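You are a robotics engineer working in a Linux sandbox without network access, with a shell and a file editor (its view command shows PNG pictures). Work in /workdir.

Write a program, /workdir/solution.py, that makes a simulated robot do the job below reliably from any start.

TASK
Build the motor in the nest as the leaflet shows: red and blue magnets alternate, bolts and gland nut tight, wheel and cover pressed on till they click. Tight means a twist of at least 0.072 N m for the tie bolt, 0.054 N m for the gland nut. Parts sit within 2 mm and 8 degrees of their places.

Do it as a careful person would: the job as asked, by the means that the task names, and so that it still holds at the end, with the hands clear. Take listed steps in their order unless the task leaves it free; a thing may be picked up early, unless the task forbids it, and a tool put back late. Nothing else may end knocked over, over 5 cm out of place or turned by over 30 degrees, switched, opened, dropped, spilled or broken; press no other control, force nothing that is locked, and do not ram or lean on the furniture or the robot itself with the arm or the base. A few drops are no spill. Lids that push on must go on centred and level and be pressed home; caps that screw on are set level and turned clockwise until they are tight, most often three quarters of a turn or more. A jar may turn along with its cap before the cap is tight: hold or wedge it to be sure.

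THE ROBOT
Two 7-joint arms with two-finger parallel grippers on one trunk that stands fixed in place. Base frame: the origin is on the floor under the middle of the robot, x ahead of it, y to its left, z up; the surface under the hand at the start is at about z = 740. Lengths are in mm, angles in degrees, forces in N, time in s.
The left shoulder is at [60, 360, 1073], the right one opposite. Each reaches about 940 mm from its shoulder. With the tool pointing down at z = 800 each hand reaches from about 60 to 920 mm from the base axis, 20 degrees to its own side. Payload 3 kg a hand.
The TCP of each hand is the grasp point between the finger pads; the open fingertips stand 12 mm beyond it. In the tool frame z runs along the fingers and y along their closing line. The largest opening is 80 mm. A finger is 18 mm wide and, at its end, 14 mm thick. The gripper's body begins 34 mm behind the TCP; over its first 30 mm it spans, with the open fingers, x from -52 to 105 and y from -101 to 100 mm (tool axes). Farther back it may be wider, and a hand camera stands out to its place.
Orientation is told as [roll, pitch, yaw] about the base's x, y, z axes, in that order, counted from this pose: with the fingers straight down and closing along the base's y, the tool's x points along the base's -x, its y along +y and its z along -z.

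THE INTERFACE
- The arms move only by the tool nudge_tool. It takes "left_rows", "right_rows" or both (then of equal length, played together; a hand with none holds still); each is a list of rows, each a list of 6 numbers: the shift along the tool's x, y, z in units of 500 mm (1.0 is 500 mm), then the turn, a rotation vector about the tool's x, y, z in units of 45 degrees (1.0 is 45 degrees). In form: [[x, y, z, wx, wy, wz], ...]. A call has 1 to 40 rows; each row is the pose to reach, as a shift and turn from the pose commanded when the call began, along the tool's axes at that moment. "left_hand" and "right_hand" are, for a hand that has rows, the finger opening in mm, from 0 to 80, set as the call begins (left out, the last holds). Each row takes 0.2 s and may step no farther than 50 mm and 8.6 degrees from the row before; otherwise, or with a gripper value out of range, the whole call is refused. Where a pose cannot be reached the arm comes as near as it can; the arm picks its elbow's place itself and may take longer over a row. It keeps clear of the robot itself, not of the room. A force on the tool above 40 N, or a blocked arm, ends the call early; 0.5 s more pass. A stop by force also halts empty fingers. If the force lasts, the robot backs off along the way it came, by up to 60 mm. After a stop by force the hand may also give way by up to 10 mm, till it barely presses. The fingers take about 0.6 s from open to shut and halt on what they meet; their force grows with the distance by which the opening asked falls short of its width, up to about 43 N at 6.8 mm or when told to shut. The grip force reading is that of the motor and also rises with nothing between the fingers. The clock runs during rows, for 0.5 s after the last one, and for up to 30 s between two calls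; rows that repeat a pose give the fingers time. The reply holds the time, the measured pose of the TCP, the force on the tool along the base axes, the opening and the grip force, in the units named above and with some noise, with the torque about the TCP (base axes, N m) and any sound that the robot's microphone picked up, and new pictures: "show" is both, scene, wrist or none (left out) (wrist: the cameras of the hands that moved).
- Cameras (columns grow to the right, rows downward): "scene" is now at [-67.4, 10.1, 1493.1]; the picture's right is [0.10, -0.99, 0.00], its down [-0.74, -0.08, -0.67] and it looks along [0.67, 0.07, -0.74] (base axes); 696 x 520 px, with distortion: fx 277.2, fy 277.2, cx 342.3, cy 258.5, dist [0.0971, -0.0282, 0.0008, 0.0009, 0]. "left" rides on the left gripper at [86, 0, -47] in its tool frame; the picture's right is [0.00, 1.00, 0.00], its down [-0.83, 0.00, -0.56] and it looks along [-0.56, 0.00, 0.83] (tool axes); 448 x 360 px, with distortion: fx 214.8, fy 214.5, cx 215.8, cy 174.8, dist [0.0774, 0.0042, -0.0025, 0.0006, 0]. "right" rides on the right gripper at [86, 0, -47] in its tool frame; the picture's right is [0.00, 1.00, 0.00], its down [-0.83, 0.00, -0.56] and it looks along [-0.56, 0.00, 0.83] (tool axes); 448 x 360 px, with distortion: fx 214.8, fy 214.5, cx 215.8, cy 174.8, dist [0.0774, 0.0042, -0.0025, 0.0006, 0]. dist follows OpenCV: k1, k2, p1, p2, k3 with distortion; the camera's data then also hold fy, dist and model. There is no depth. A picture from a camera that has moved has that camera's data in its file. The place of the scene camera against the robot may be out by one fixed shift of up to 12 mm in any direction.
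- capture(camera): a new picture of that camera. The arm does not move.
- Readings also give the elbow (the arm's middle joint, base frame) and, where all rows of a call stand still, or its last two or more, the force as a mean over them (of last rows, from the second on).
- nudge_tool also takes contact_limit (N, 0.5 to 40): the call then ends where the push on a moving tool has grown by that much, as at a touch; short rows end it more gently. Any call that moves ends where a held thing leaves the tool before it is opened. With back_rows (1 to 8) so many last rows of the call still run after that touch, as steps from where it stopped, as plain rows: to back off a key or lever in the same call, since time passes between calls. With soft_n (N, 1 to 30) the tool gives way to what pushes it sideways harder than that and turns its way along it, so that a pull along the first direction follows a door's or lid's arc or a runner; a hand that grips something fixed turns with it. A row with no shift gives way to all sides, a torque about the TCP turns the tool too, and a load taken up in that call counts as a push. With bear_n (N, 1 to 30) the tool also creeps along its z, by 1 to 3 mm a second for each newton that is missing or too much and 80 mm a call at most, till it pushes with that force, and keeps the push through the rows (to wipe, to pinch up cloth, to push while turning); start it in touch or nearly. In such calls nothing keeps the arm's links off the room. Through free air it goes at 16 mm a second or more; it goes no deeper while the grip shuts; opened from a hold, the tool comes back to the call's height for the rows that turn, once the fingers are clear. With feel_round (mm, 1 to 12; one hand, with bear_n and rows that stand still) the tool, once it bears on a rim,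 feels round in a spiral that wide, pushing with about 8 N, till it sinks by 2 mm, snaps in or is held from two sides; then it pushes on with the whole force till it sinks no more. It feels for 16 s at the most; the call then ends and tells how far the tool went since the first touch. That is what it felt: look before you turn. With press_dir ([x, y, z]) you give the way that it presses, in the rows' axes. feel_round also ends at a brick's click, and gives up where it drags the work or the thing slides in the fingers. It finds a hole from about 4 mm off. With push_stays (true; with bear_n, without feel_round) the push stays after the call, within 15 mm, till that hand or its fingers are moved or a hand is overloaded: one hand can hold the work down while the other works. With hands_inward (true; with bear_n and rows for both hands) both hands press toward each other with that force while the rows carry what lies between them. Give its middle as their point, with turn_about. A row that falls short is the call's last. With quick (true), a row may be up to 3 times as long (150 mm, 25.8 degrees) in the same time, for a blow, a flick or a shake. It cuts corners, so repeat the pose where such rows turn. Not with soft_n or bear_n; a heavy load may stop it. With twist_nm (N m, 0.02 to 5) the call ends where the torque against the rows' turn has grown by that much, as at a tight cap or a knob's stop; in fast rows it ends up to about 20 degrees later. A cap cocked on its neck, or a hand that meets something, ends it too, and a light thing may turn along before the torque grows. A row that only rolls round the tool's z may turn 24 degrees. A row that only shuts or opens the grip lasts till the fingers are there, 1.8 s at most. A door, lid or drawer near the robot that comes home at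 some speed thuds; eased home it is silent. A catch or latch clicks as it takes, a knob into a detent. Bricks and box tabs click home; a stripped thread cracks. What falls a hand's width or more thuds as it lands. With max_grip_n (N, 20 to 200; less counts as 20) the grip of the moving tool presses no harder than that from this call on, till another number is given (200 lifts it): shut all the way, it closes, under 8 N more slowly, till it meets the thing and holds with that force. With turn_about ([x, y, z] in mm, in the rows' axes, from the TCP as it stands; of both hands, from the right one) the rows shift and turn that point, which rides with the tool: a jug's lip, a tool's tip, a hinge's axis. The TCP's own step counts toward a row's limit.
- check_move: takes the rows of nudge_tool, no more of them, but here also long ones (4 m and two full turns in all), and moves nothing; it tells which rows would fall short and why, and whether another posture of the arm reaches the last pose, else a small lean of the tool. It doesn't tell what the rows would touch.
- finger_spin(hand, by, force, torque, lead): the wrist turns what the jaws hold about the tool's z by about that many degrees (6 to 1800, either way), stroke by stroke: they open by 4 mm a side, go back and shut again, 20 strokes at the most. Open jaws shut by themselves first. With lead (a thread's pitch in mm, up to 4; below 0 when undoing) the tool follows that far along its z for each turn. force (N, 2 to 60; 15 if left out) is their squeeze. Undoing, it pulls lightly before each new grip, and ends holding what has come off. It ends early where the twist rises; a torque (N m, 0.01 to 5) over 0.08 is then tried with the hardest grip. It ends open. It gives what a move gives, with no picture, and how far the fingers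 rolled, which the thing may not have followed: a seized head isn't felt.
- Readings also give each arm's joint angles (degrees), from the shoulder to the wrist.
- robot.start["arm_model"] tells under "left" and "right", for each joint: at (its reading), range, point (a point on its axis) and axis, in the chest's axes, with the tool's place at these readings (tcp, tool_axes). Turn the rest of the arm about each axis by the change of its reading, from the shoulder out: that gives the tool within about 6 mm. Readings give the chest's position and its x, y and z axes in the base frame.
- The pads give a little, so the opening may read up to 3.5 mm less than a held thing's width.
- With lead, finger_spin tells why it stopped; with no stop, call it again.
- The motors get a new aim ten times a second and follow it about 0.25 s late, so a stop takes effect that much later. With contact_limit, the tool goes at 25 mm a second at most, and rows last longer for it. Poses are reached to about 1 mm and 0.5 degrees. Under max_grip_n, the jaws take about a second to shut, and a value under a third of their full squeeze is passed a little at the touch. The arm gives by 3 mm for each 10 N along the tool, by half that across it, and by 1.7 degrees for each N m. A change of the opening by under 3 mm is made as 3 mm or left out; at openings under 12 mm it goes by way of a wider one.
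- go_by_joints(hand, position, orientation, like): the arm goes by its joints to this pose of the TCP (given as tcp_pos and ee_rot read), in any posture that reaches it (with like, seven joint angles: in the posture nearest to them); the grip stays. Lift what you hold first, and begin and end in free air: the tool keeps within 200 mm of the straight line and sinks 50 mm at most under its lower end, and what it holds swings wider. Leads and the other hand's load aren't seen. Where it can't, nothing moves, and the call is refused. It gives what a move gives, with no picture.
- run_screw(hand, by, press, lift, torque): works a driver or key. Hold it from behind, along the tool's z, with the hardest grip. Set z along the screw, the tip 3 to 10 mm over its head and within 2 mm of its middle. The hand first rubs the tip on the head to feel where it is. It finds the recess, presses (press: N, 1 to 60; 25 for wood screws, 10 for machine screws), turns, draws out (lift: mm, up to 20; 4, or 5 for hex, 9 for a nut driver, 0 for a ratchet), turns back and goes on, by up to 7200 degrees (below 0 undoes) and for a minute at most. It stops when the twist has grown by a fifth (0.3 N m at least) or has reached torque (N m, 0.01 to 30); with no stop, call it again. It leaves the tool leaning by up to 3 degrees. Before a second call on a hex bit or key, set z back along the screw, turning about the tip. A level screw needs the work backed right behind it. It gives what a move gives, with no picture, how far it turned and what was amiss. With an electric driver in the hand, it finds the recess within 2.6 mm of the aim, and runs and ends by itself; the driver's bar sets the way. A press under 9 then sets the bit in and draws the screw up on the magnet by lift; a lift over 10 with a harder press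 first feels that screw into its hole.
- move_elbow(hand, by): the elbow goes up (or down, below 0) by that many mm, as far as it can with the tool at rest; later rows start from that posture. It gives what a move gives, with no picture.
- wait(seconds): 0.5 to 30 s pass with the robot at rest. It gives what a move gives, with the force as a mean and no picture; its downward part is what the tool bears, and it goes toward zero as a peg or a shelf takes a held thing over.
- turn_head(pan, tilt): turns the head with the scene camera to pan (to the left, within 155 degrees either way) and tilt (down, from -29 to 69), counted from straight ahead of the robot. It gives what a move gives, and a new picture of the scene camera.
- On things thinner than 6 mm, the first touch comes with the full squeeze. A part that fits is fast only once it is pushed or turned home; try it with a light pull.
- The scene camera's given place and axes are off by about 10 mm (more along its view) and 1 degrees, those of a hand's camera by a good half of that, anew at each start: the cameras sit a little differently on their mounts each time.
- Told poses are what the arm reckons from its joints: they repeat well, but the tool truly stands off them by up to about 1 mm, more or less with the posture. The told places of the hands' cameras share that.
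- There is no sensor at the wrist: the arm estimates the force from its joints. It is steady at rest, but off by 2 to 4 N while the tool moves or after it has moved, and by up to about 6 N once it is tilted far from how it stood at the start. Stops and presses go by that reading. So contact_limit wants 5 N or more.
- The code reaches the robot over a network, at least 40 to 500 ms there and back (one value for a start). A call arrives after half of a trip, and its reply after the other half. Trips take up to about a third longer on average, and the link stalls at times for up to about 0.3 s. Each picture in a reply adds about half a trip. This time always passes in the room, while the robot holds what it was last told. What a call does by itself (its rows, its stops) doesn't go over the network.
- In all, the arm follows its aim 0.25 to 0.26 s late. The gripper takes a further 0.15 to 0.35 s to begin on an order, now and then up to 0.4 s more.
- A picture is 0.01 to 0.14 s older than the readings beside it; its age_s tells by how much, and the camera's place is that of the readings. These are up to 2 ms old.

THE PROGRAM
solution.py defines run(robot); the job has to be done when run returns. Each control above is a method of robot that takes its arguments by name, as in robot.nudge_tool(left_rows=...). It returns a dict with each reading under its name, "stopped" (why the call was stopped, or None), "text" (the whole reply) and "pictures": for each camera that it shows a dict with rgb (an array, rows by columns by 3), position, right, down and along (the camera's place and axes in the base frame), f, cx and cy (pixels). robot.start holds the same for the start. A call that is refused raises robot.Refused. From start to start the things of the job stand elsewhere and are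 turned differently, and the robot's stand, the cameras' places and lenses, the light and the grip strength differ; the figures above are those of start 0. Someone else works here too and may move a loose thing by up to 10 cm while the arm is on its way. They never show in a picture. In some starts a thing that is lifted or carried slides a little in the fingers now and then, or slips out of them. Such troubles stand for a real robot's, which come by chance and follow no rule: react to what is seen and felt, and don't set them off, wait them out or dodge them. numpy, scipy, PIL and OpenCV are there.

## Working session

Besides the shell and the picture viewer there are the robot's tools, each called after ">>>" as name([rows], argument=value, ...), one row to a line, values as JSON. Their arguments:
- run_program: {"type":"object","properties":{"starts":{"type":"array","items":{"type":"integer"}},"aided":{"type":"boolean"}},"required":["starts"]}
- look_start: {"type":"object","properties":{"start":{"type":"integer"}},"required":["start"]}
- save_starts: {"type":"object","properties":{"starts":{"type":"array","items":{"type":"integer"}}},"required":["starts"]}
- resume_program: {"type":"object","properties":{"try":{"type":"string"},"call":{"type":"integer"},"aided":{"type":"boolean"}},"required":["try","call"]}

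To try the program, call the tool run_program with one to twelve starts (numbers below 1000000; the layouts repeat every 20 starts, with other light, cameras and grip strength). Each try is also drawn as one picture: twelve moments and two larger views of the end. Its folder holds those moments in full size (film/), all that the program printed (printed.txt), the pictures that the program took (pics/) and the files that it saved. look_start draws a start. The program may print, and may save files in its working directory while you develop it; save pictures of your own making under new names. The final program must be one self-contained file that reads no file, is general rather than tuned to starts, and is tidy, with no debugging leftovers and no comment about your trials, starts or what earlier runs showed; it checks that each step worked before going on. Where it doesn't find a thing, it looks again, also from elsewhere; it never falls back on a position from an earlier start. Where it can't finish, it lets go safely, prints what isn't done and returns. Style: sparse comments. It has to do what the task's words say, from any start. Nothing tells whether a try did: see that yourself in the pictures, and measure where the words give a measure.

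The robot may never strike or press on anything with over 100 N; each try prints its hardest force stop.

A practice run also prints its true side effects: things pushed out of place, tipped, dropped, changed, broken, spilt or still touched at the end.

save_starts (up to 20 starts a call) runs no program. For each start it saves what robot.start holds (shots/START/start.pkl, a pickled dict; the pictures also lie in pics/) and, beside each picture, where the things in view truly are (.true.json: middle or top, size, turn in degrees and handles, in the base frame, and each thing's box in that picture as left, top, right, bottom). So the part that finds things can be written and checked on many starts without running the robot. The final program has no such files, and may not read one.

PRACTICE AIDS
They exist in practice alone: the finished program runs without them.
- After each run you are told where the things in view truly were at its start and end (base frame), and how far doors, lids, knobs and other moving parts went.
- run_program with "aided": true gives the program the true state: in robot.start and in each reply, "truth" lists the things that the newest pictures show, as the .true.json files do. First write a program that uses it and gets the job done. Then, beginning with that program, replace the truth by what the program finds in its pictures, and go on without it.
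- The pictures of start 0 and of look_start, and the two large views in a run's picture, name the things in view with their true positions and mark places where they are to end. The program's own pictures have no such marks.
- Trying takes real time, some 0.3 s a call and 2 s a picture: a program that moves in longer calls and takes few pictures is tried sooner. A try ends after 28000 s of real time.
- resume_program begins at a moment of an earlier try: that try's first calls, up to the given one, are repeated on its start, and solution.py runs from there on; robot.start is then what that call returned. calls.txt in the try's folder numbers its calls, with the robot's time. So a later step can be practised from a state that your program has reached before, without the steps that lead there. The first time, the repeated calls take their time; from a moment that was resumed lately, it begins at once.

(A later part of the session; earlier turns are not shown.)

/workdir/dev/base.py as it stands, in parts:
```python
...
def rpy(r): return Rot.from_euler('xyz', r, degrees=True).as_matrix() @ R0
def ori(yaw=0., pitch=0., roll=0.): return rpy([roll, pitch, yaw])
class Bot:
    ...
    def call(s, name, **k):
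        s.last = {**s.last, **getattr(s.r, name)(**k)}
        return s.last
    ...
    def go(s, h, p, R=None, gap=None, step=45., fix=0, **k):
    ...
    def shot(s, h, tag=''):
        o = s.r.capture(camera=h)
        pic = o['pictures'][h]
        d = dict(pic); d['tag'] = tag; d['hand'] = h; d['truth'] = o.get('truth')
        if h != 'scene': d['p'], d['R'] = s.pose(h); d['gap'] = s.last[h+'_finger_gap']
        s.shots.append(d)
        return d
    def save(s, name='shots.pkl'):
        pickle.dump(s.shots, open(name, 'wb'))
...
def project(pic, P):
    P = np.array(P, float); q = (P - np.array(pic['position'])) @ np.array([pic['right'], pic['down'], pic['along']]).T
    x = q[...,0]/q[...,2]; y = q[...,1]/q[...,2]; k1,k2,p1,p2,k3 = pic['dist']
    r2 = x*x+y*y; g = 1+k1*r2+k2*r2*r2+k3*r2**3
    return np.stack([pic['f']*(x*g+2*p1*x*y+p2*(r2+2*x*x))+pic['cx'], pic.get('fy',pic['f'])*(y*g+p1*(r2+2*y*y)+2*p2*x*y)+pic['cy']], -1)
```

View /tmp/a.png

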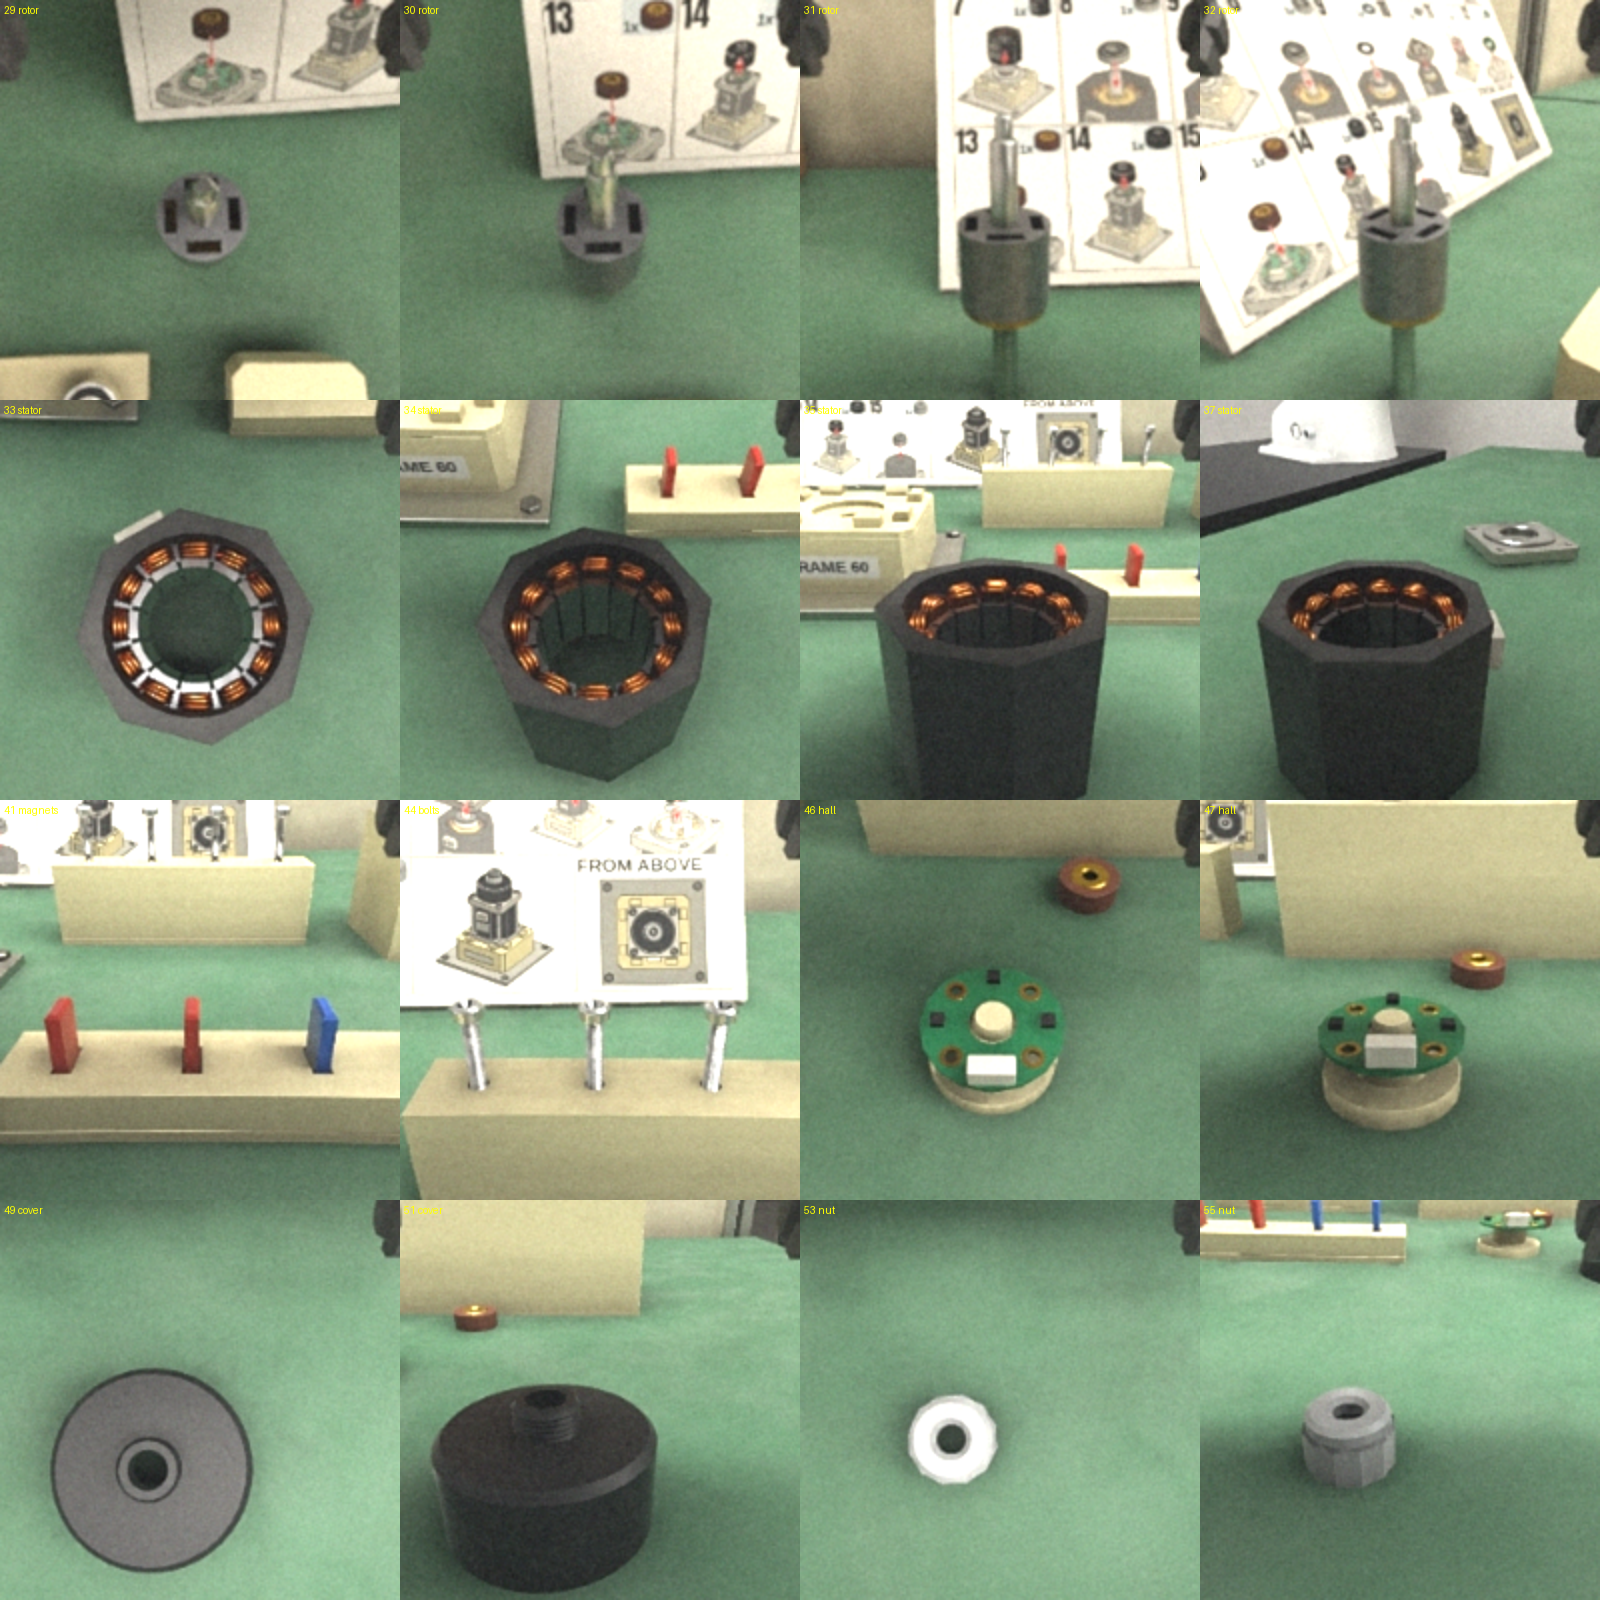

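View /tmp/b.png

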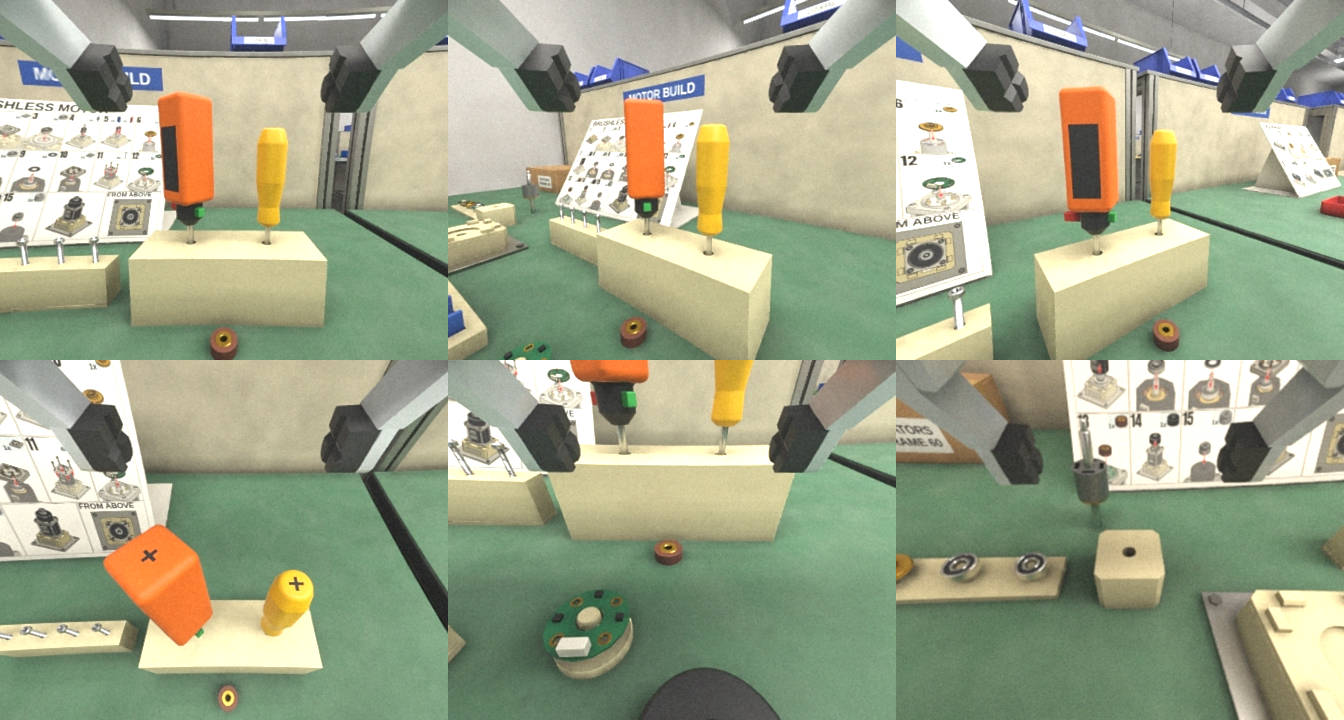

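```bash
cd /workdir/dev
python3 - <<'E'
from base import *
np.set_printoptions(precision=3,suppress=True,linewidth=150)
S=pickle.load(open('../runs/005_start16/shots.pkl','rb'))
for h in('left','right'):
    A=[]
    for s in S:
        if s['hand']==h:
            C=np.array([s['right'],s['down'],s['along']]).T
            A.append([*(s['R'].T@(s['position']-s['p'])),*Rot.from_matrix(s['R'].T@C).as_euler('xyz',degrees=True),s['age_s']])
    A=np.array(A);print(h,A.mean(0),A.std(0))
print(S[0]['position'],S[0]['right'],S[0]['f'],S[0]['dist'])
for k in range(0,20,3):
    d=pickle.load(open(f'../shots/{k}/start.pkl','rb'))
    for h in('left','right'):
        s=d['pictures'][h];R=rpy(d[h+'_ee_rot']);C=np.array([s['right'],s['down'],s['along']]).T
        print(k,h,R.T@(s['position']-d[h+'_tcp_pos']),Rot.from_matrix(R.T@C).as_euler('xyz',degrees=True),s['f'],s['cx'],s['cy'],s['dist'],s['rgb'].shape)
E
cat ../runs/005_start16/calls.txt | tail -2; ls -l --time-style=full-iso ../runs/005_start16/
```

```text
left [ 85.537  -0.183 -47.328 -34.254   0.043  90.064   0.036] [0.485 0.403 0.282 0.064 0.069 0.091 0.01 ]
right [ 86.685   0.255 -46.063 -34.274  -0.018  90.062   0.039] [0.45  0.34  0.385 0.118 0.095 0.084 0.009]
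[549.6 -50.1 934.4] [ 0.003  1.    -0.001] 214.8 [ 0.077  0.004 -0.003  0.001  0.   ]
0 left [ 85.918  -0.3   -47.25 ] [-34.209  -0.094  89.918] 214.8 215.8 174.8 [ 0.077  0.004 -0.003  0.001  0.   ] (360, 448, 3)
0 right [ 86.001   0.55  -45.8  ] [-34.21   -0.053  89.904] 214.8 215.8 174.8 [ 0.077  0.004 -0.003  0.001  0.   ] (360, 448, 3)
3 left [ 86.    0.  -47.5] [-34.2    -0.097  89.989] 214.8 215.8 174.8 [ 0.077  0.004 -0.003  0.001  0.   ] (360, 448, 3)
3 right [ 86.3   0.3 -46.3] [-34.254  -0.062  90.003] 214.8 215.8 174.8 [ 0.077  0.004 -0.003  0.001  0.   ] (360, 448, 3)
6 left [ 85.7  -0.5 -47.4] [-34.146  -0.062  90.022] 214.8 215.8 174.8 [ 0.077  0.004 -0.003  0.001  0.   ] (360, 448, 3)
6 right [ 85.8   1.1 -45.9] [-34.159  -0.056  90.033] 214.8 215.8 174.8 [ 0.077  0.004 -0.003  0.001  0.   ] (360, 448, 3)
9 left [ 86.1  -0.2 -47.5] [-34.254   0.024  89.939] 214.8 215.8 174.8 [ 0.077  0.004 -0.003  0.001  0.   ] (360, 448, 3)
9 right [ 85.301   0.551 -46.3  ] [-34.286  -0.017  89.898] 214.8 215.8 174.8 [ 0.077  0.004 -0.003  0.001  0.   ] (360, 448, 3)
12 left [ 85.7   0.1 -47.3] [-34.195  -0.058  89.987] 214.8 215.8 174.8 [ 0.077  0.004 -0.003  0.001  0.   ] (360, 448, 3)
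12 right [ 85.1   0.1 -46.4] [-34.192  -0.055  89.951] 214.8 215.8 174.8 [ 0.077  0.004 -0.003  0.001  0.   ] (360, 448, 3)
15 left [ 85.617   0.4   -47.55 ] [-34.232  -0.012  89.982] 214.8 215.8 174.8 [ 0.077  0.004 -0.003  0.001  0.   ] (360, 448, 3)
15 right [ 85.98   -0.32  -45.751] [-34.3    -0.045  90.016] 214.8 215.8 174.8 [ 0.077  0.004 -0.003  0.001  0.   ] (360, 448, 3)
18 left [ 85.9  -0.1 -47.1] [-34.195  -0.018  89.969] 214.8 215.8 174.8 [ 0.077  0.004 -0.003  0.001  0.   ] (360, 448, 3)
18 right [ 85.701   0.55  -46.2  ] [-34.195  -0.023  89.898] 214.8 215.8 174.8 [ 0.077  0.004 -0.003  0.001  0.   ] (360, 448, 3)
168 258.2 s nudge_tool
169 258.6 s capture
total 31748
-rw-r--r-- 1 agent agent     3515 1970-01-01 00:00:00.000000000 +0000 calls.txt
drwxr-xr-x 2 agent agent     4096 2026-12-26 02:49:32.561292295 +0000 film
-rw-r--r-- 1 agent agent  1323291 1970-01-01 00:00:00.000000000 +0000 film.png
drwxr-xr-x 2 agent agent     4096 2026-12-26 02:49:21.895371431 +0000 pics
-rw-r--r-- 1 agent agent     1517 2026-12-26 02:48:58.817290872 +0000 printed.txt
-rw-r--r-- 1 agent agent 31156029 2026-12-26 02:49:21.921291846 +0000 shots.pkl
-rw-r--r-- 1 agent agent     4485 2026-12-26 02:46:27.420003167 +0000 solution.py
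```

```bash
cd /workdir/dev; python3 - <<'E'
import re
s=open('base.py').read()
s=s.replace("        pic = o['pictures'][h]\n","        pic = o['pictures'][h]; s.last = {**s.last, **o}\n")
open('base.py','w').write(s)
E
cat > e1.py <<'E'
def run(robot):
    np.set_printoptions(precision=2,suppress=True,linewidth=150)
    b = Bot(robot)
    def rep(h,tag,o=None):
        print(tag, b.last['t'], b.last[h+'_tcp_pos'], b.last[h+'_ee_rot'], b.last[h+'_contact_force'])
    b.go('right',[450,-450,1100],ori())
    b.go('left',[500,-50,880],ori()); rep('left','arrive')
    for i in range(3):
        s=b.shot('left','rest'); rep('left','cap'); print('   ',s['position'],s['R'].T@(s['position']-s['p']))
    o=robot.capture(camera='left'); print(o['text'], o.keys())
    for i in range(2): b.call('wait',seconds=0.5); rep('left','wait')
    for d in [0.3,0.3,0.3,-0.3,-0.3,-0.3,1,1,-1,-1,3,-3]:
        b.call('nudge_tool',left_rows=[[d/500,0,0,0,0,0]]); rep('left',f'dx {d}')
    for d in [0.3,0.3,-0.3,-0.3,2,-2]:
        b.call('nudge_tool',left_rows=[[0,d/500,0,0,0,0]]); rep('left',f'dy {d}')
    for h,home in(('left',[450,420,1100]),('right',[450,-450,1100])):
        for yaw,pitch,dx,z in [(0,0,0,850),(0,0,-50,900),(0,0,0,815),(45,0,0,850),(90,0,0,850),(135,0,0,850),(-45,0,0,850),(-80,0,0,850),(0,20,-20,850),(0,-20,0,850)]:
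            if h=='left': yaw=-yaw
            b.go(h,[560+dx,-50,z],ori(yaw,pitch),fix=1); s=b.shot(h,'nest'); s['c']=[560,-50,786]
            print(h,yaw,pitch,s['p'],b.last[h+'_ee_rot'],b.last[h+'_joint angles'],s['R'].T@(s['position']-s['p']))
        b.go(h,[560,-50,1080],ori()); b.go(h,home,ori())
    o=robot.check_move(right_rows=[[-0.9,0,0.5,0,0,0]]); print(o.keys(),o['text'])
    b.save()
E
cat base.py e1.py > ../solution.py
```

```text
(no output)
```

>>> run_program(starts=[16])

```text
start 16: the program ran to its end; ended at 116 s after 91 calls; force stops 0; side effects: none; picture: runs/006_start16/film.png
truly, at the start (base frame, mm): front flange middle [412.0, 68.0, 747.0], turned -48.0 degrees; wound stator middle [430.0, -134.0, 766.0], turned 120.0 degrees; rear shield middle [508.0, 291.0, 752.0], turned -47.0 degrees; slotted rotor middle [725.0, 112.0, 797.0], turned 91.0 degrees; sealed bearing middle [650.0, 161.0, 761.0], turned -90.0 degrees; sealed bearing middle [650.0, 219.0, 761.0], turned -90.0 degrees; balance ring middle [650.0, 277.0, 761.0], turned -90.0 degrees; preload washer middle [650.0, 335.0, 758.0], turned -90.0 degrees; red magnet middle [520.0, -166.0, 759.0], turned -90.0 degrees; blue magnet middle [520.0, -238.0, 759.0], turned -90.0 degrees; red magnet middle [520.0, -202.0, 759.0], turned -90.0 degrees; blue magnet middle [520.0, -274.0, 759.0], turned -90.0 degrees; hall board middle [535.0, -360.0, 761.0], turned -90.0 degrees; tie bolt middle [675.0, -141.0, 779.0], turned -90.0 degrees; tie bolt middle [675.0, -177.0, 779.0], turned -90.0 degrees; tie bolt middle [675.0, -213.0, 779.0], turned -90.0 degrees
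truly, at the end (base frame, mm): front flange middle [412.0, 68.0, 747.0], turned -48.0 degrees; wound stator middle [430.0, -134.0, 766.0], turned 120.0 degrees; rear shield middle [508.0, 291.0, 752.0], turned -47.0 degrees; slotted rotor middle [725.0, 112.0, 797.0], turned 91.0 degrees; sealed bearing middle [650.0, 161.0, 761.0], turned -90.0 degrees; sealed bearing middle [650.0, 219.0, 761.0], turned -90.0 degrees; balance ring middle [650.0, 277.0, 761.0], turned -90.0 degrees; preload washer middle [650.0, 335.0, 758.0], turned -90.0 degrees; red magnet middle [520.0, -166.0, 759.0], turned -90.0 degrees; blue magnet middle [520.0, -238.0, 759.0], turned -90.0 degrees; red magnet middle [520.0, -202.0, 759.0], turned -90.0 degrees; blue magnet middle [520.0, -274.0, 759.0], turned -90.0 degrees; hall board middle [535.0, -360.0, 761.0], turned -90.0 degrees; tie bolt middle [675.0, -141.0, 779.0], turned -90.0 degrees; tie bolt middle [675.0, -177.0, 779.0], turned -90.0 degrees; tie bolt middle [675.0, -213.0, 779.0], turned -90.0 degrees
.1] [ 85.6   0.  -47. ]
left 0 0 [510.7 -49.2 899.5] [-0.1, -0.1, 0.1] [30.1, 23.4, 12.7, 114.3, -7.3, 42.9, 47.2] [ 85.92  -0.33 -47.85]
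left 0 0 [560.9 -50.1 814.6] [-0.2, -0.3, 0.0] [29.9, 38.0, 9.9, 104.6, -9.9, 38.0, 45.6] [ 85.95  -0.17 -47.35]
left -45 0 [560.1 -50.1 850. ] [-0.1, -0.1, -45.0] [21.5, 35.3, 19.3, 104.9, -16.3, 42.4, 4.6] [ 85.62  -0.22 -47.25]
left -90 0 [560.6 -50.  849.3] [-0.3, -0.1, -89.6] [14.3, 37.4, 27.2, 104.2, -23.1, 44.1, -36.0] [ 85.62   0.15 -47.25]
left -135 0 [559.3 -50.1 850.3] [0.3, 0.1, -134.9] [7.7, 39.6, 34.8, 104.2, -30.7, 45.6, -76.6] [ 86.14   0.47 -47.55]
left 45 0 [560.4 -49.7 849.3] [0.2, 0.1, 45.0] [36.4, 33.7, 3.1, 105.0, -2.5, 41.5, 85.9] [ 85.86  -0.05 -47.55]
left 80 0 [559.7 -49.8 850.6] [-0.2, 0.1, 79.9] [44.5, 33.5, -5.6, 105.5, 4.6, 41.1, 116.3] [ 85.79  -0.3  -47.25]
left 0 20 [540.1 -49.2 850.2] [0.3, 20.3, 0.1] [25.2, 40.1, 14.5, 93.0, 3.0, 64.2, 36.1] [ 85.48  -0.44 -47.18]
left 0 -20 [559.2 -50.  849.5] [0.1, -20.6, -0.3] [46.6, 30.6, -7.4, 115.8, -28.4, 20.4, 66.1] [ 85.55  -0.42 -47.22]
right 0 0 [560.  -49.4 849.9] [0.0, 0.1, 0.4] [16.0, 26.6, 15.8, 118.7, -11.9, 36.2, 39.5] [ 86.78   0.11 -45.75]
right 0 0 [509.9 -49.5 900.2] [-0.1, -0.1, 0.1] [15.7, 15.0, 18.8, 127.8, -7.9, 38.2, 40.1] [ 86.52   0.07 -45.65]
right 0 0 [560.4 -50.2 815. ] [-0.1, -0.1, 0.1] [17.3, 30.9, 14.1, 118.2, -13.8, 32.3, 41.0] [ 86.52   0.27 -45.75]
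right 45 0 [559.8 -49.9 849.3] [0.1, 0.0, 44.9] [7.8, 28.1, 24.0, 118.6, -18.4, 36.9, -0.7] [ 86.41   0.78 -46.  ]
right 90 0 [559.8 -50.4 850. ] [-0.1, 0.1, 89.5] [-0.9, 30.4, 32.9, 118.1, -26.3, 38.7, -40.2] [ 85.79   0.57 -45.65]
right 135 0 [560.  -49.  850.7] [0.0, -0.1, 135.2] [-8.3, 33.5, 40.8, 117.3, -33.1, 41.0, -81.5] [ 85.27   0.65 -45.85]
right -45 0 [560.2 -50.9 849.9] [-0.2, -0.1, -76.1] [-36.9, 83.1, 84.4, 112.7, -85.7, 82.4, -208.8] [ 86.07  -0.68 -45.75]
right -80 0 [559.7 -50.  849.8] [0.3, -0.3, -79.8] [-36.8, 82.7, 84.2, 113.0, -85.9, 81.9, -204.7] [ 85.93  -0.92 -46.06]
right 0 20 [558.8 -50.3 850.4] [-0.3, 0.5, -76.0] [-37.6, 91.4, 88.7, 112.8, -91.2, 89.1, -208.7] [ 85.94  -0.66 -45.65]
right 0 -20 [558.8 -50.2 850.3] [-0.3, 0.5, -76.0] [-37.6, 91.4, 88.7, 112.8, -91.2, 89.1, -208.7] [ 85.94  -0.66 -45.75]
dict_keys(['stopped', 'text', 'right hand would fall short', 'pictures']) right hand would fall short: row 1 (row 1: joint 2, 7 at its end (1 is at the shoulder); short by 504.0 mm and 1.0 degrees; another posture of the arm reaches the last pose)
```

```bash
cd /workdir; head -c 4200 runs/006_start16/printed.txt | cut -c1-700
```

```text
arrive 3.6 [499.7, -50.7, 880.0] [0.2, 0.0, 0.1] [0.0, 1.0, -0.3]
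cap 3.6 [499.7, -50.7, 880.0] [0.2, 0.0, 0.1] [0.0, 1.0, -0.3]
    [414.2 -50.4 927.3] [ 85.5    0.61 -47.3 ]
cap 3.6 [499.7, -50.7, 880.0] [0.2, 0.0, 0.1] [0.0, 1.0, -0.3]
    [414.3 -50.2 927.3] [ 85.4    0.81 -47.3 ]
cap 3.6 [499.7, -50.7, 880.0] [0.2, 0.0, 0.1] [0.0, 1.0, -0.3]
    [414.2 -50.2 927.3] [ 85.5    0.81 -47.3 ]
taken dict_keys(['stopped', 'text', 'taken', 'pictures'])
wait 7.4 [499.9, -49.8, 879.8] [0.0, 0.0, 0.0] [0.3, 0.6, -1.2]
wait 8.7 [499.9, -49.8, 879.8] [0.0, 0.0, 0.0] [0.3, 0.6, -1.3]
dx 0.3 9.8 [499.9, -49.8, 879.8] [0.0, 0.0, 0.0] [0.4, 0.6, -1.2]
dx 0.3 10.9 [498.6, -49.6, 879.8] [0.0, 0.0, 0.0] [0.9, 0.4, -1.3]
dx 0.3 12.0 [498.7, -49.7, 879.9] [0.0, 0.0, 0.0] [0.9, 0.4, -1.4]
dx -0.3 13.1 [498.7, -49.7, 879.9] [0.0, 0.0, 0.0] [1.1, 0.4, -1.3]
dx -0.3 14.2 [500.1, -49.8, 880.1] [0.0, 0.0, 0.0] [0.7, 0.4, -1.2]
dx -0.3 15.3 [500.0, -49.8, 880.1] [0.0, 0.0, 0.0] [0.6, 0.4, -1.2]
dx 1 16.4 [498.7, -49.7, 879.9] [0.0, 0.0, 0.0] [1.4, -0.2, -1.0]
dx 1 17.5 [497.6, -49.7, 880.0] [0.0, 0.0, 0.0] [2.1, -0.8, -0.9]
dx -1 18.6 [499.0, -49.9, 880.1] [0.0, 0.0, 0.0] [1.8, -0.7, -0.4]
dx -1 19.7 [499.8, -50.1, 880.2] [0.0, 0.0, 0.0] [1.1, -1.0, -0.8]
dx 3 20.8 [496.7, -49.7, 880.1] [0.0, 0.0, 0.0] [1.4, -1.5, -0.1]
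dx -3 21.9 [499.7, -49.9, 880.1] [0.0, 0.0, 0.0] [1.0, -1.0, -0.1]
dy 0.3 23.0 [499.6, -49.9, 880.1] [0.0, 0.0, 0.0] [1.1, -1.0, -0.1]
dy 0.3 24.1 [499.9, -48.9, 880.0] [0.0, 0.0, 0.0] [1.2, -1.7, -0.4]
dy -0.3 25.1 [499.8, -50.0, 880.4] [0.0, 0.0, 0.0] [0.8, -1.1, -0.4]
dy -0.3 26.2 [499.8, -49.9, 880.3] [0.0, 0.0, 0.0] [0.8, -1.0, -0.5]
dy 2 27.3 [500.0, -47.9, 880.0] [0.0, 0.0, 0.0] [0.6, -1.1, -1.3]
dy -2 28.4 [499.8, -50.1, 880.3] [0.0, 0.0, 0.0] [1.0, -1.0, -1.3]
left 0 0 [559.9 -50.2 849.8] [0.0, 0.0, 0.0] [29.3, 34.1, 10.8, 105.1, -9.1, 41.7, 45.1] [ 85.6   0.  -47. ]
left 0 0 [510.7 -49.2 899.5] [-0.1, -0.1, 0.1] [30.1, 23.4, 12.7, 114.3, -7.3, 42.9, 47.2] [ 85.92  -0.33 -47.85]
left 0 0 [560.9 -50.1 814.6] [-0.2, -0.3, 0.0] [29.9, 38.0, 9.9, 104.6, -9.9, 38.0, 45.6] [ 85.95  -0.17 -47.35]
left -45 0 [560.1 -50.1 850. ] [-0.1, -0.1, -45.0] [21.5, 35.3, 19.3, 104.9, -16.3, 42.4, 4.6] [ 85.62  -0.22 -47.25]
left -90 0 [560.6 -50.  849.3] [-0.3, -0.1, -89.6] [14.3, 37.4, 27.2, 104.2, -23.1, 44.1, -36.0] [ 85.62   0.15 -47.25]
left -135 0 [559.3 -50.1 850.3] [0.3, 0.1, -134.9] [7.7, 39.6, 34.8, 104.2, -30.7, 45.6, -76.6] [ 86.14   0.47 -47.55]
left 45 0 [560.4 -49.7 849.3] [0.2, 0.1, 45.0] [36.4, 33.7, 3.1, 105.0, -2.5, 41.5, 85.9] [ 85.86  -0.05 -47.55]
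left 80 0 [559.7 -49.8 850.6] [-0.2, 0.1, 79.9] [44.5, 33.5, -5.6, 105.5, 4.6, 41.1, 116.3] [ 85.79  -0.3  -47.25]
left 0 20 [540.1 -49.2 850.2] [0.3, 20.3, 0.1] [25.2, 40.1, 14.5, 93.0, 3.0, 64.2, 36.1] [ 85.48  -0.44 -47.18]
left 0 -20 [559.2 -50.  849.5] [0.1, -20.6, -0.3] [46.6, 30.6, -7.4, 115.8, -28.4, 20.4, 66.1] [ 85.55  -0.42 -47.22]
right 0 0 [560.  -49.4 849.9] [0.0, 0.1, 0.4] [16.0, 26.6, 15.8, 118.7, -11.9, 36.2, 39.5] [ 86.78   0.11 -45.75]
right 0 0 [509.9 -49.5 900.2] [-0.1, -0.1, 0.1] [15.7, 15.0, 18.8, 127.8, -7.9, 38.2, 40.1] [ 86.52   0.07 -45.65]
right 0 0 [560.4 -50.2 815. ] [-0.1, -0.1, 0.1] [17.3, 30.9, 14.1, 118.2, -13.8, 32.3, 41.0] [ 86.52   0.27 -45.75]
right 45 0 [559.8 -49.9 849.3] [0.1, 0.0, 44.9] [7.8, 28.1, 24.0, 118.6, -18.4, 36.9, -0.7] [ 86.41   0.78 -46.  ]
right 90 0 [559.8 -50.4 850. ] [-0.1, 0.1, 89.5] [-0.9, 30.4, 32.9, 118.1, -26.3, 38.7, -40.2] [ 85.79   0.57 -45.65]
right 135 0 [560.  -49.  850.7] [0.0, -0.1, 135.2] [-8.3, 33.5, 40.8, 117.3, -33.1, 41.0, -81.5] [ 85.27   0.65 -45.85]
right -45 0 [560.2 -50.9 849.9] [-0.2, -0.1, -76.1] [-36.9, 83.1, 84.4, 112.7, -85.7, 82.4, -208.8] [ 86.07  -0.68 -45.75]
right -80 0 [559.7 -50.  849.8] [0.3, -0.3, -79.8] [-36.8, 82.7, 84.2, 113.0, -85.9, 81.9, -204.7] [ 85.93  -0.92 -46.06]
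right 0 20 [558.8 -50.3 850.4] [-0.3, 0.5, -76.0] [-37.6, 91.4, 88.7, 112.8, -91.2, 89.1, -208.7] [ 85.94  -0.66 -45.65]
right 0 -20 [558.8 -50.2 850.3] [-0.3, 0.5, -76.0] [-37.6, 91.4, 88.7, 112.8, -91.2, 89.1, -208.7] [ 85.94  -0.66 -45.75]
dict_keys(['stopped', 'text', 'right hand would fall short', 'pictures'
```

```bash
cd /workdir/dev
cat > qcal.py <<'E'
from base import *
from scipy.optimize import least_squares
def corrected(s,x,usetcp=False):
    C=np.array([s['right'],s['down'],s['along']]).T
    pos=s['position']
    if usetcp:
        Rt=C@MOUNT.T
        pos=s['p']+Rt@np.array([86,0,-46.6])
    d=dict(s); d['position']=pos+C@x[:3]; C=C@Rot.from_rotvec(np.radians(x[3:6])).as_matrix()
    d['right'],d['down'],d['along']=C.T
    return d
MOUNT=Rot.from_euler('xyz',[-34.25,0,90],degrees=True).as_matrix()
a=np.radians(34.25); MOUNT=np.array([[0,1,0],[-np.cos(a),0,-np.sin(a)],[-np.sin(a),0,np.cos(a)]]).T
def blob(s,uv,w=14):
    g=cv2.GaussianBlur(s['rgb'].astype(np.float32).mean(2),(0,0),1.5)
    u,v=np.round(uv).astype(int); p=g[v-w:v+w+1,u-w:u+w+1]
    j,i=np.unravel_index(p.argmin(),p.shape); u+=i-w; v+=j-w
    g=s['rgb'].astype(np.float32).mean(2); p=g[v-w:v+w+1,u-w:u+w+1]
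    hi=np.percentile(p,70); lo=p.min()
    wt=np.clip(((hi*.7+lo*.3)-p)/(.25*(hi-lo)),0,1)
    n,l=cv2.connectedComponents((wt>0).astype('uint8')); wt*=l==l[w,w]
    y,x=np.mgrid[-w:w+1,-w:w+1]
    return np.array([u+(wt*x).sum()/wt.sum(),v+(wt*y).sum()/wt.sum()])
def qcal(S,P0,usetcp):
    uv=[blob(s,project(s,P0),18) for s in S]
    f=lambda x:np.concatenate([project(corrected(s,x,usetcp),x[6:])-q for s,q in zip(S,uv)]+[x[:3]/50,x[3:6]/5])
    r=least_squares(f,np.r_[np.zeros(6),P0]); return r
def rect(s,c,z,half,res,yaw=0):
    g=np.arange(-half,half+1e-6,res); A,B=np.meshgrid(g,g); ca,sa=np.cos(np.radians(yaw)),np.sin(np.radians(yaw))
    x=-B;y=-A
    P=np.stack([c[0]+ca*x-sa*y,c[1]+sa*x+ca*y,np.full_like(A,z)],-1); uv=project(s,P).astype(np.float32)
    return cv2.remap(s['rgb'],uv[...,0],uv[...,1],cv2.INTER_CUBIC)
if __name__=='__main__':
    np.set_printoptions(precision=2,suppress=True,linewidth=150)
    S=pickle.load(open('../runs/006_start16/shots.pkl','rb'))
    for h in('left','right'):
        T=[s for s in S if s['hand']==h and s['tag']=='nest']
        for u in(0,1):
            r=qcal(T,[560,-50,783],u); print(h,u,r.x,'rms',np.std(r.fun[:-6]))
E
python3 qcal.py
```

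```text
left 0 [  1.1    7.48  -0.54   0.5    0.15   0.6  570.23 -50.12 775.95] rms 0.12918299250577128
left 1 [  1.54   7.37  -0.49   0.25  -0.05   0.69 569.95 -49.98 776.  ] rms 0.14821790471600438
right 0 [ -6.36  69.04 -90.45  -1.02   1.1   -3.09 566.52 -50.89 895.51] rms 4.517864180313923
right 1 [ -6.24  69.33 -90.68  -0.98   1.02  -3.66 567.24 -50.86 896.35] rms 4.482110025941103
```

```bash
cd /workdir/dev; python3 - <<'E'
from qcal import *
from PIL import Image, ImageDraw
np.set_printoptions(precision=2,suppress=True,linewidth=150)
S=pickle.load(open('../runs/006_start16/shots.pkl','rb'))
S1=pickle.load(open('../runs/005_start16/shots.pkl','rb'))
X={}
for h in('left','right'):
    T=[s for s in S if s['hand']==h and s['tag']=='nest']
    if h=='right': T=[T[i] for i in (0,1,3,4,5,6,7)]
    r=qcal(T,[570,-50,776],0); print(h,r.x,'rms',np.std(r.fun[:-6]))
    X[h]=r.x[:6]
    if h=='right':
        uv=[blob(s,project(s,[570,-50,776]),18) for s in T]
        f=lambda x:np.concatenate([project(corrected(s,x,0),[570,-50,776])-q for s,q in zip(T,uv)]+[x[:3]/50,x[3:6]/5])
        r=least_squares(f,np.zeros(6)); print(r.x,np.std(r.fun[:-6])); X[h]=r.x
C=[corrected(s,X[s['hand']]) for s in S1]; pickle.dump(C,open('survey.pkl','wb'))
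C2=[corrected(s,X[s['hand']]) for s in S]; pickle.dump(C2,open('survey2.pkl','wb'))
E
cat > meas.py <<'E'
from qcal import *
from PIL import Image, ImageDraw
def tick(im,half,res,lab):
    im=Image.fromarray(np.clip(im,0,255).astype('uint8')); d=ImageDraw.Draw(im); n=im.size[0]
    for t in range(-int(half),int(half)+1):
        q=(t+half)/res; L=12 if t%10==0 else 7 if t%5==0 else 3
        d.line([(q,0),(q,L)],fill=(255,255,0)); d.line([(0,q),(L,q)],fill=(255,255,0))
    d.text((16,16),lab,fill=(255,0,255)); return im
def side(s,c,half,res):
    d=np.array(c[:2])-s['position'][:2]; d/=np.linalg.norm(d); e=np.array([d[1],-d[0]])
    g=np.arange(-half,half+1e-6,res); A,B=np.meshgrid(g,g)
    P=np.stack([c[0]+e[0]*A,c[1]+e[1]*A,c[2]-B],-1); uv=project(s,P).astype(np.float32)
    return cv2.remap(s['rgb'],uv[...,0],uv[...,1],cv2.INTER_CUBIC)
def grid(ims,cols,out='/tmp/a.png'):
    w=max(i.size[0] for i in ims);h=max(i.size[1] for i in ims); W=Image.new('RGB',(w*min(cols,len(ims)),h*((len(ims)+cols-1)//cols)))
    for i,m in enumerate(ims): W.paste(m,((i%cols)*w,i//cols*h))
    W.save(out)
E
python3 - <<'E'
from meas import *
C=pickle.load(open('survey.pkl','rb'))
ims=[tick(rect(C[0],[570,-50],779,50,.125)*1.2,50,.125,'nest 779'),tick(rect(C[2],[570,-50],779,50,.125)*1.2,50,.125,'nest 779')]
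grid(ims,2)
E
```

```text
left [  1.09   7.48  -0.54   0.5    0.15   0.6  570.23 -50.12 775.95] rms 0.12900640032210567
right [ -3.63  -2.13   8.63  -0.02   0.62   1.72 570.32 -51.36 761.26] rms 0.2847856891846736
[-1.29  6.26  0.66 -0.03 -0.09 -4.14] 0.4372984108324864
```

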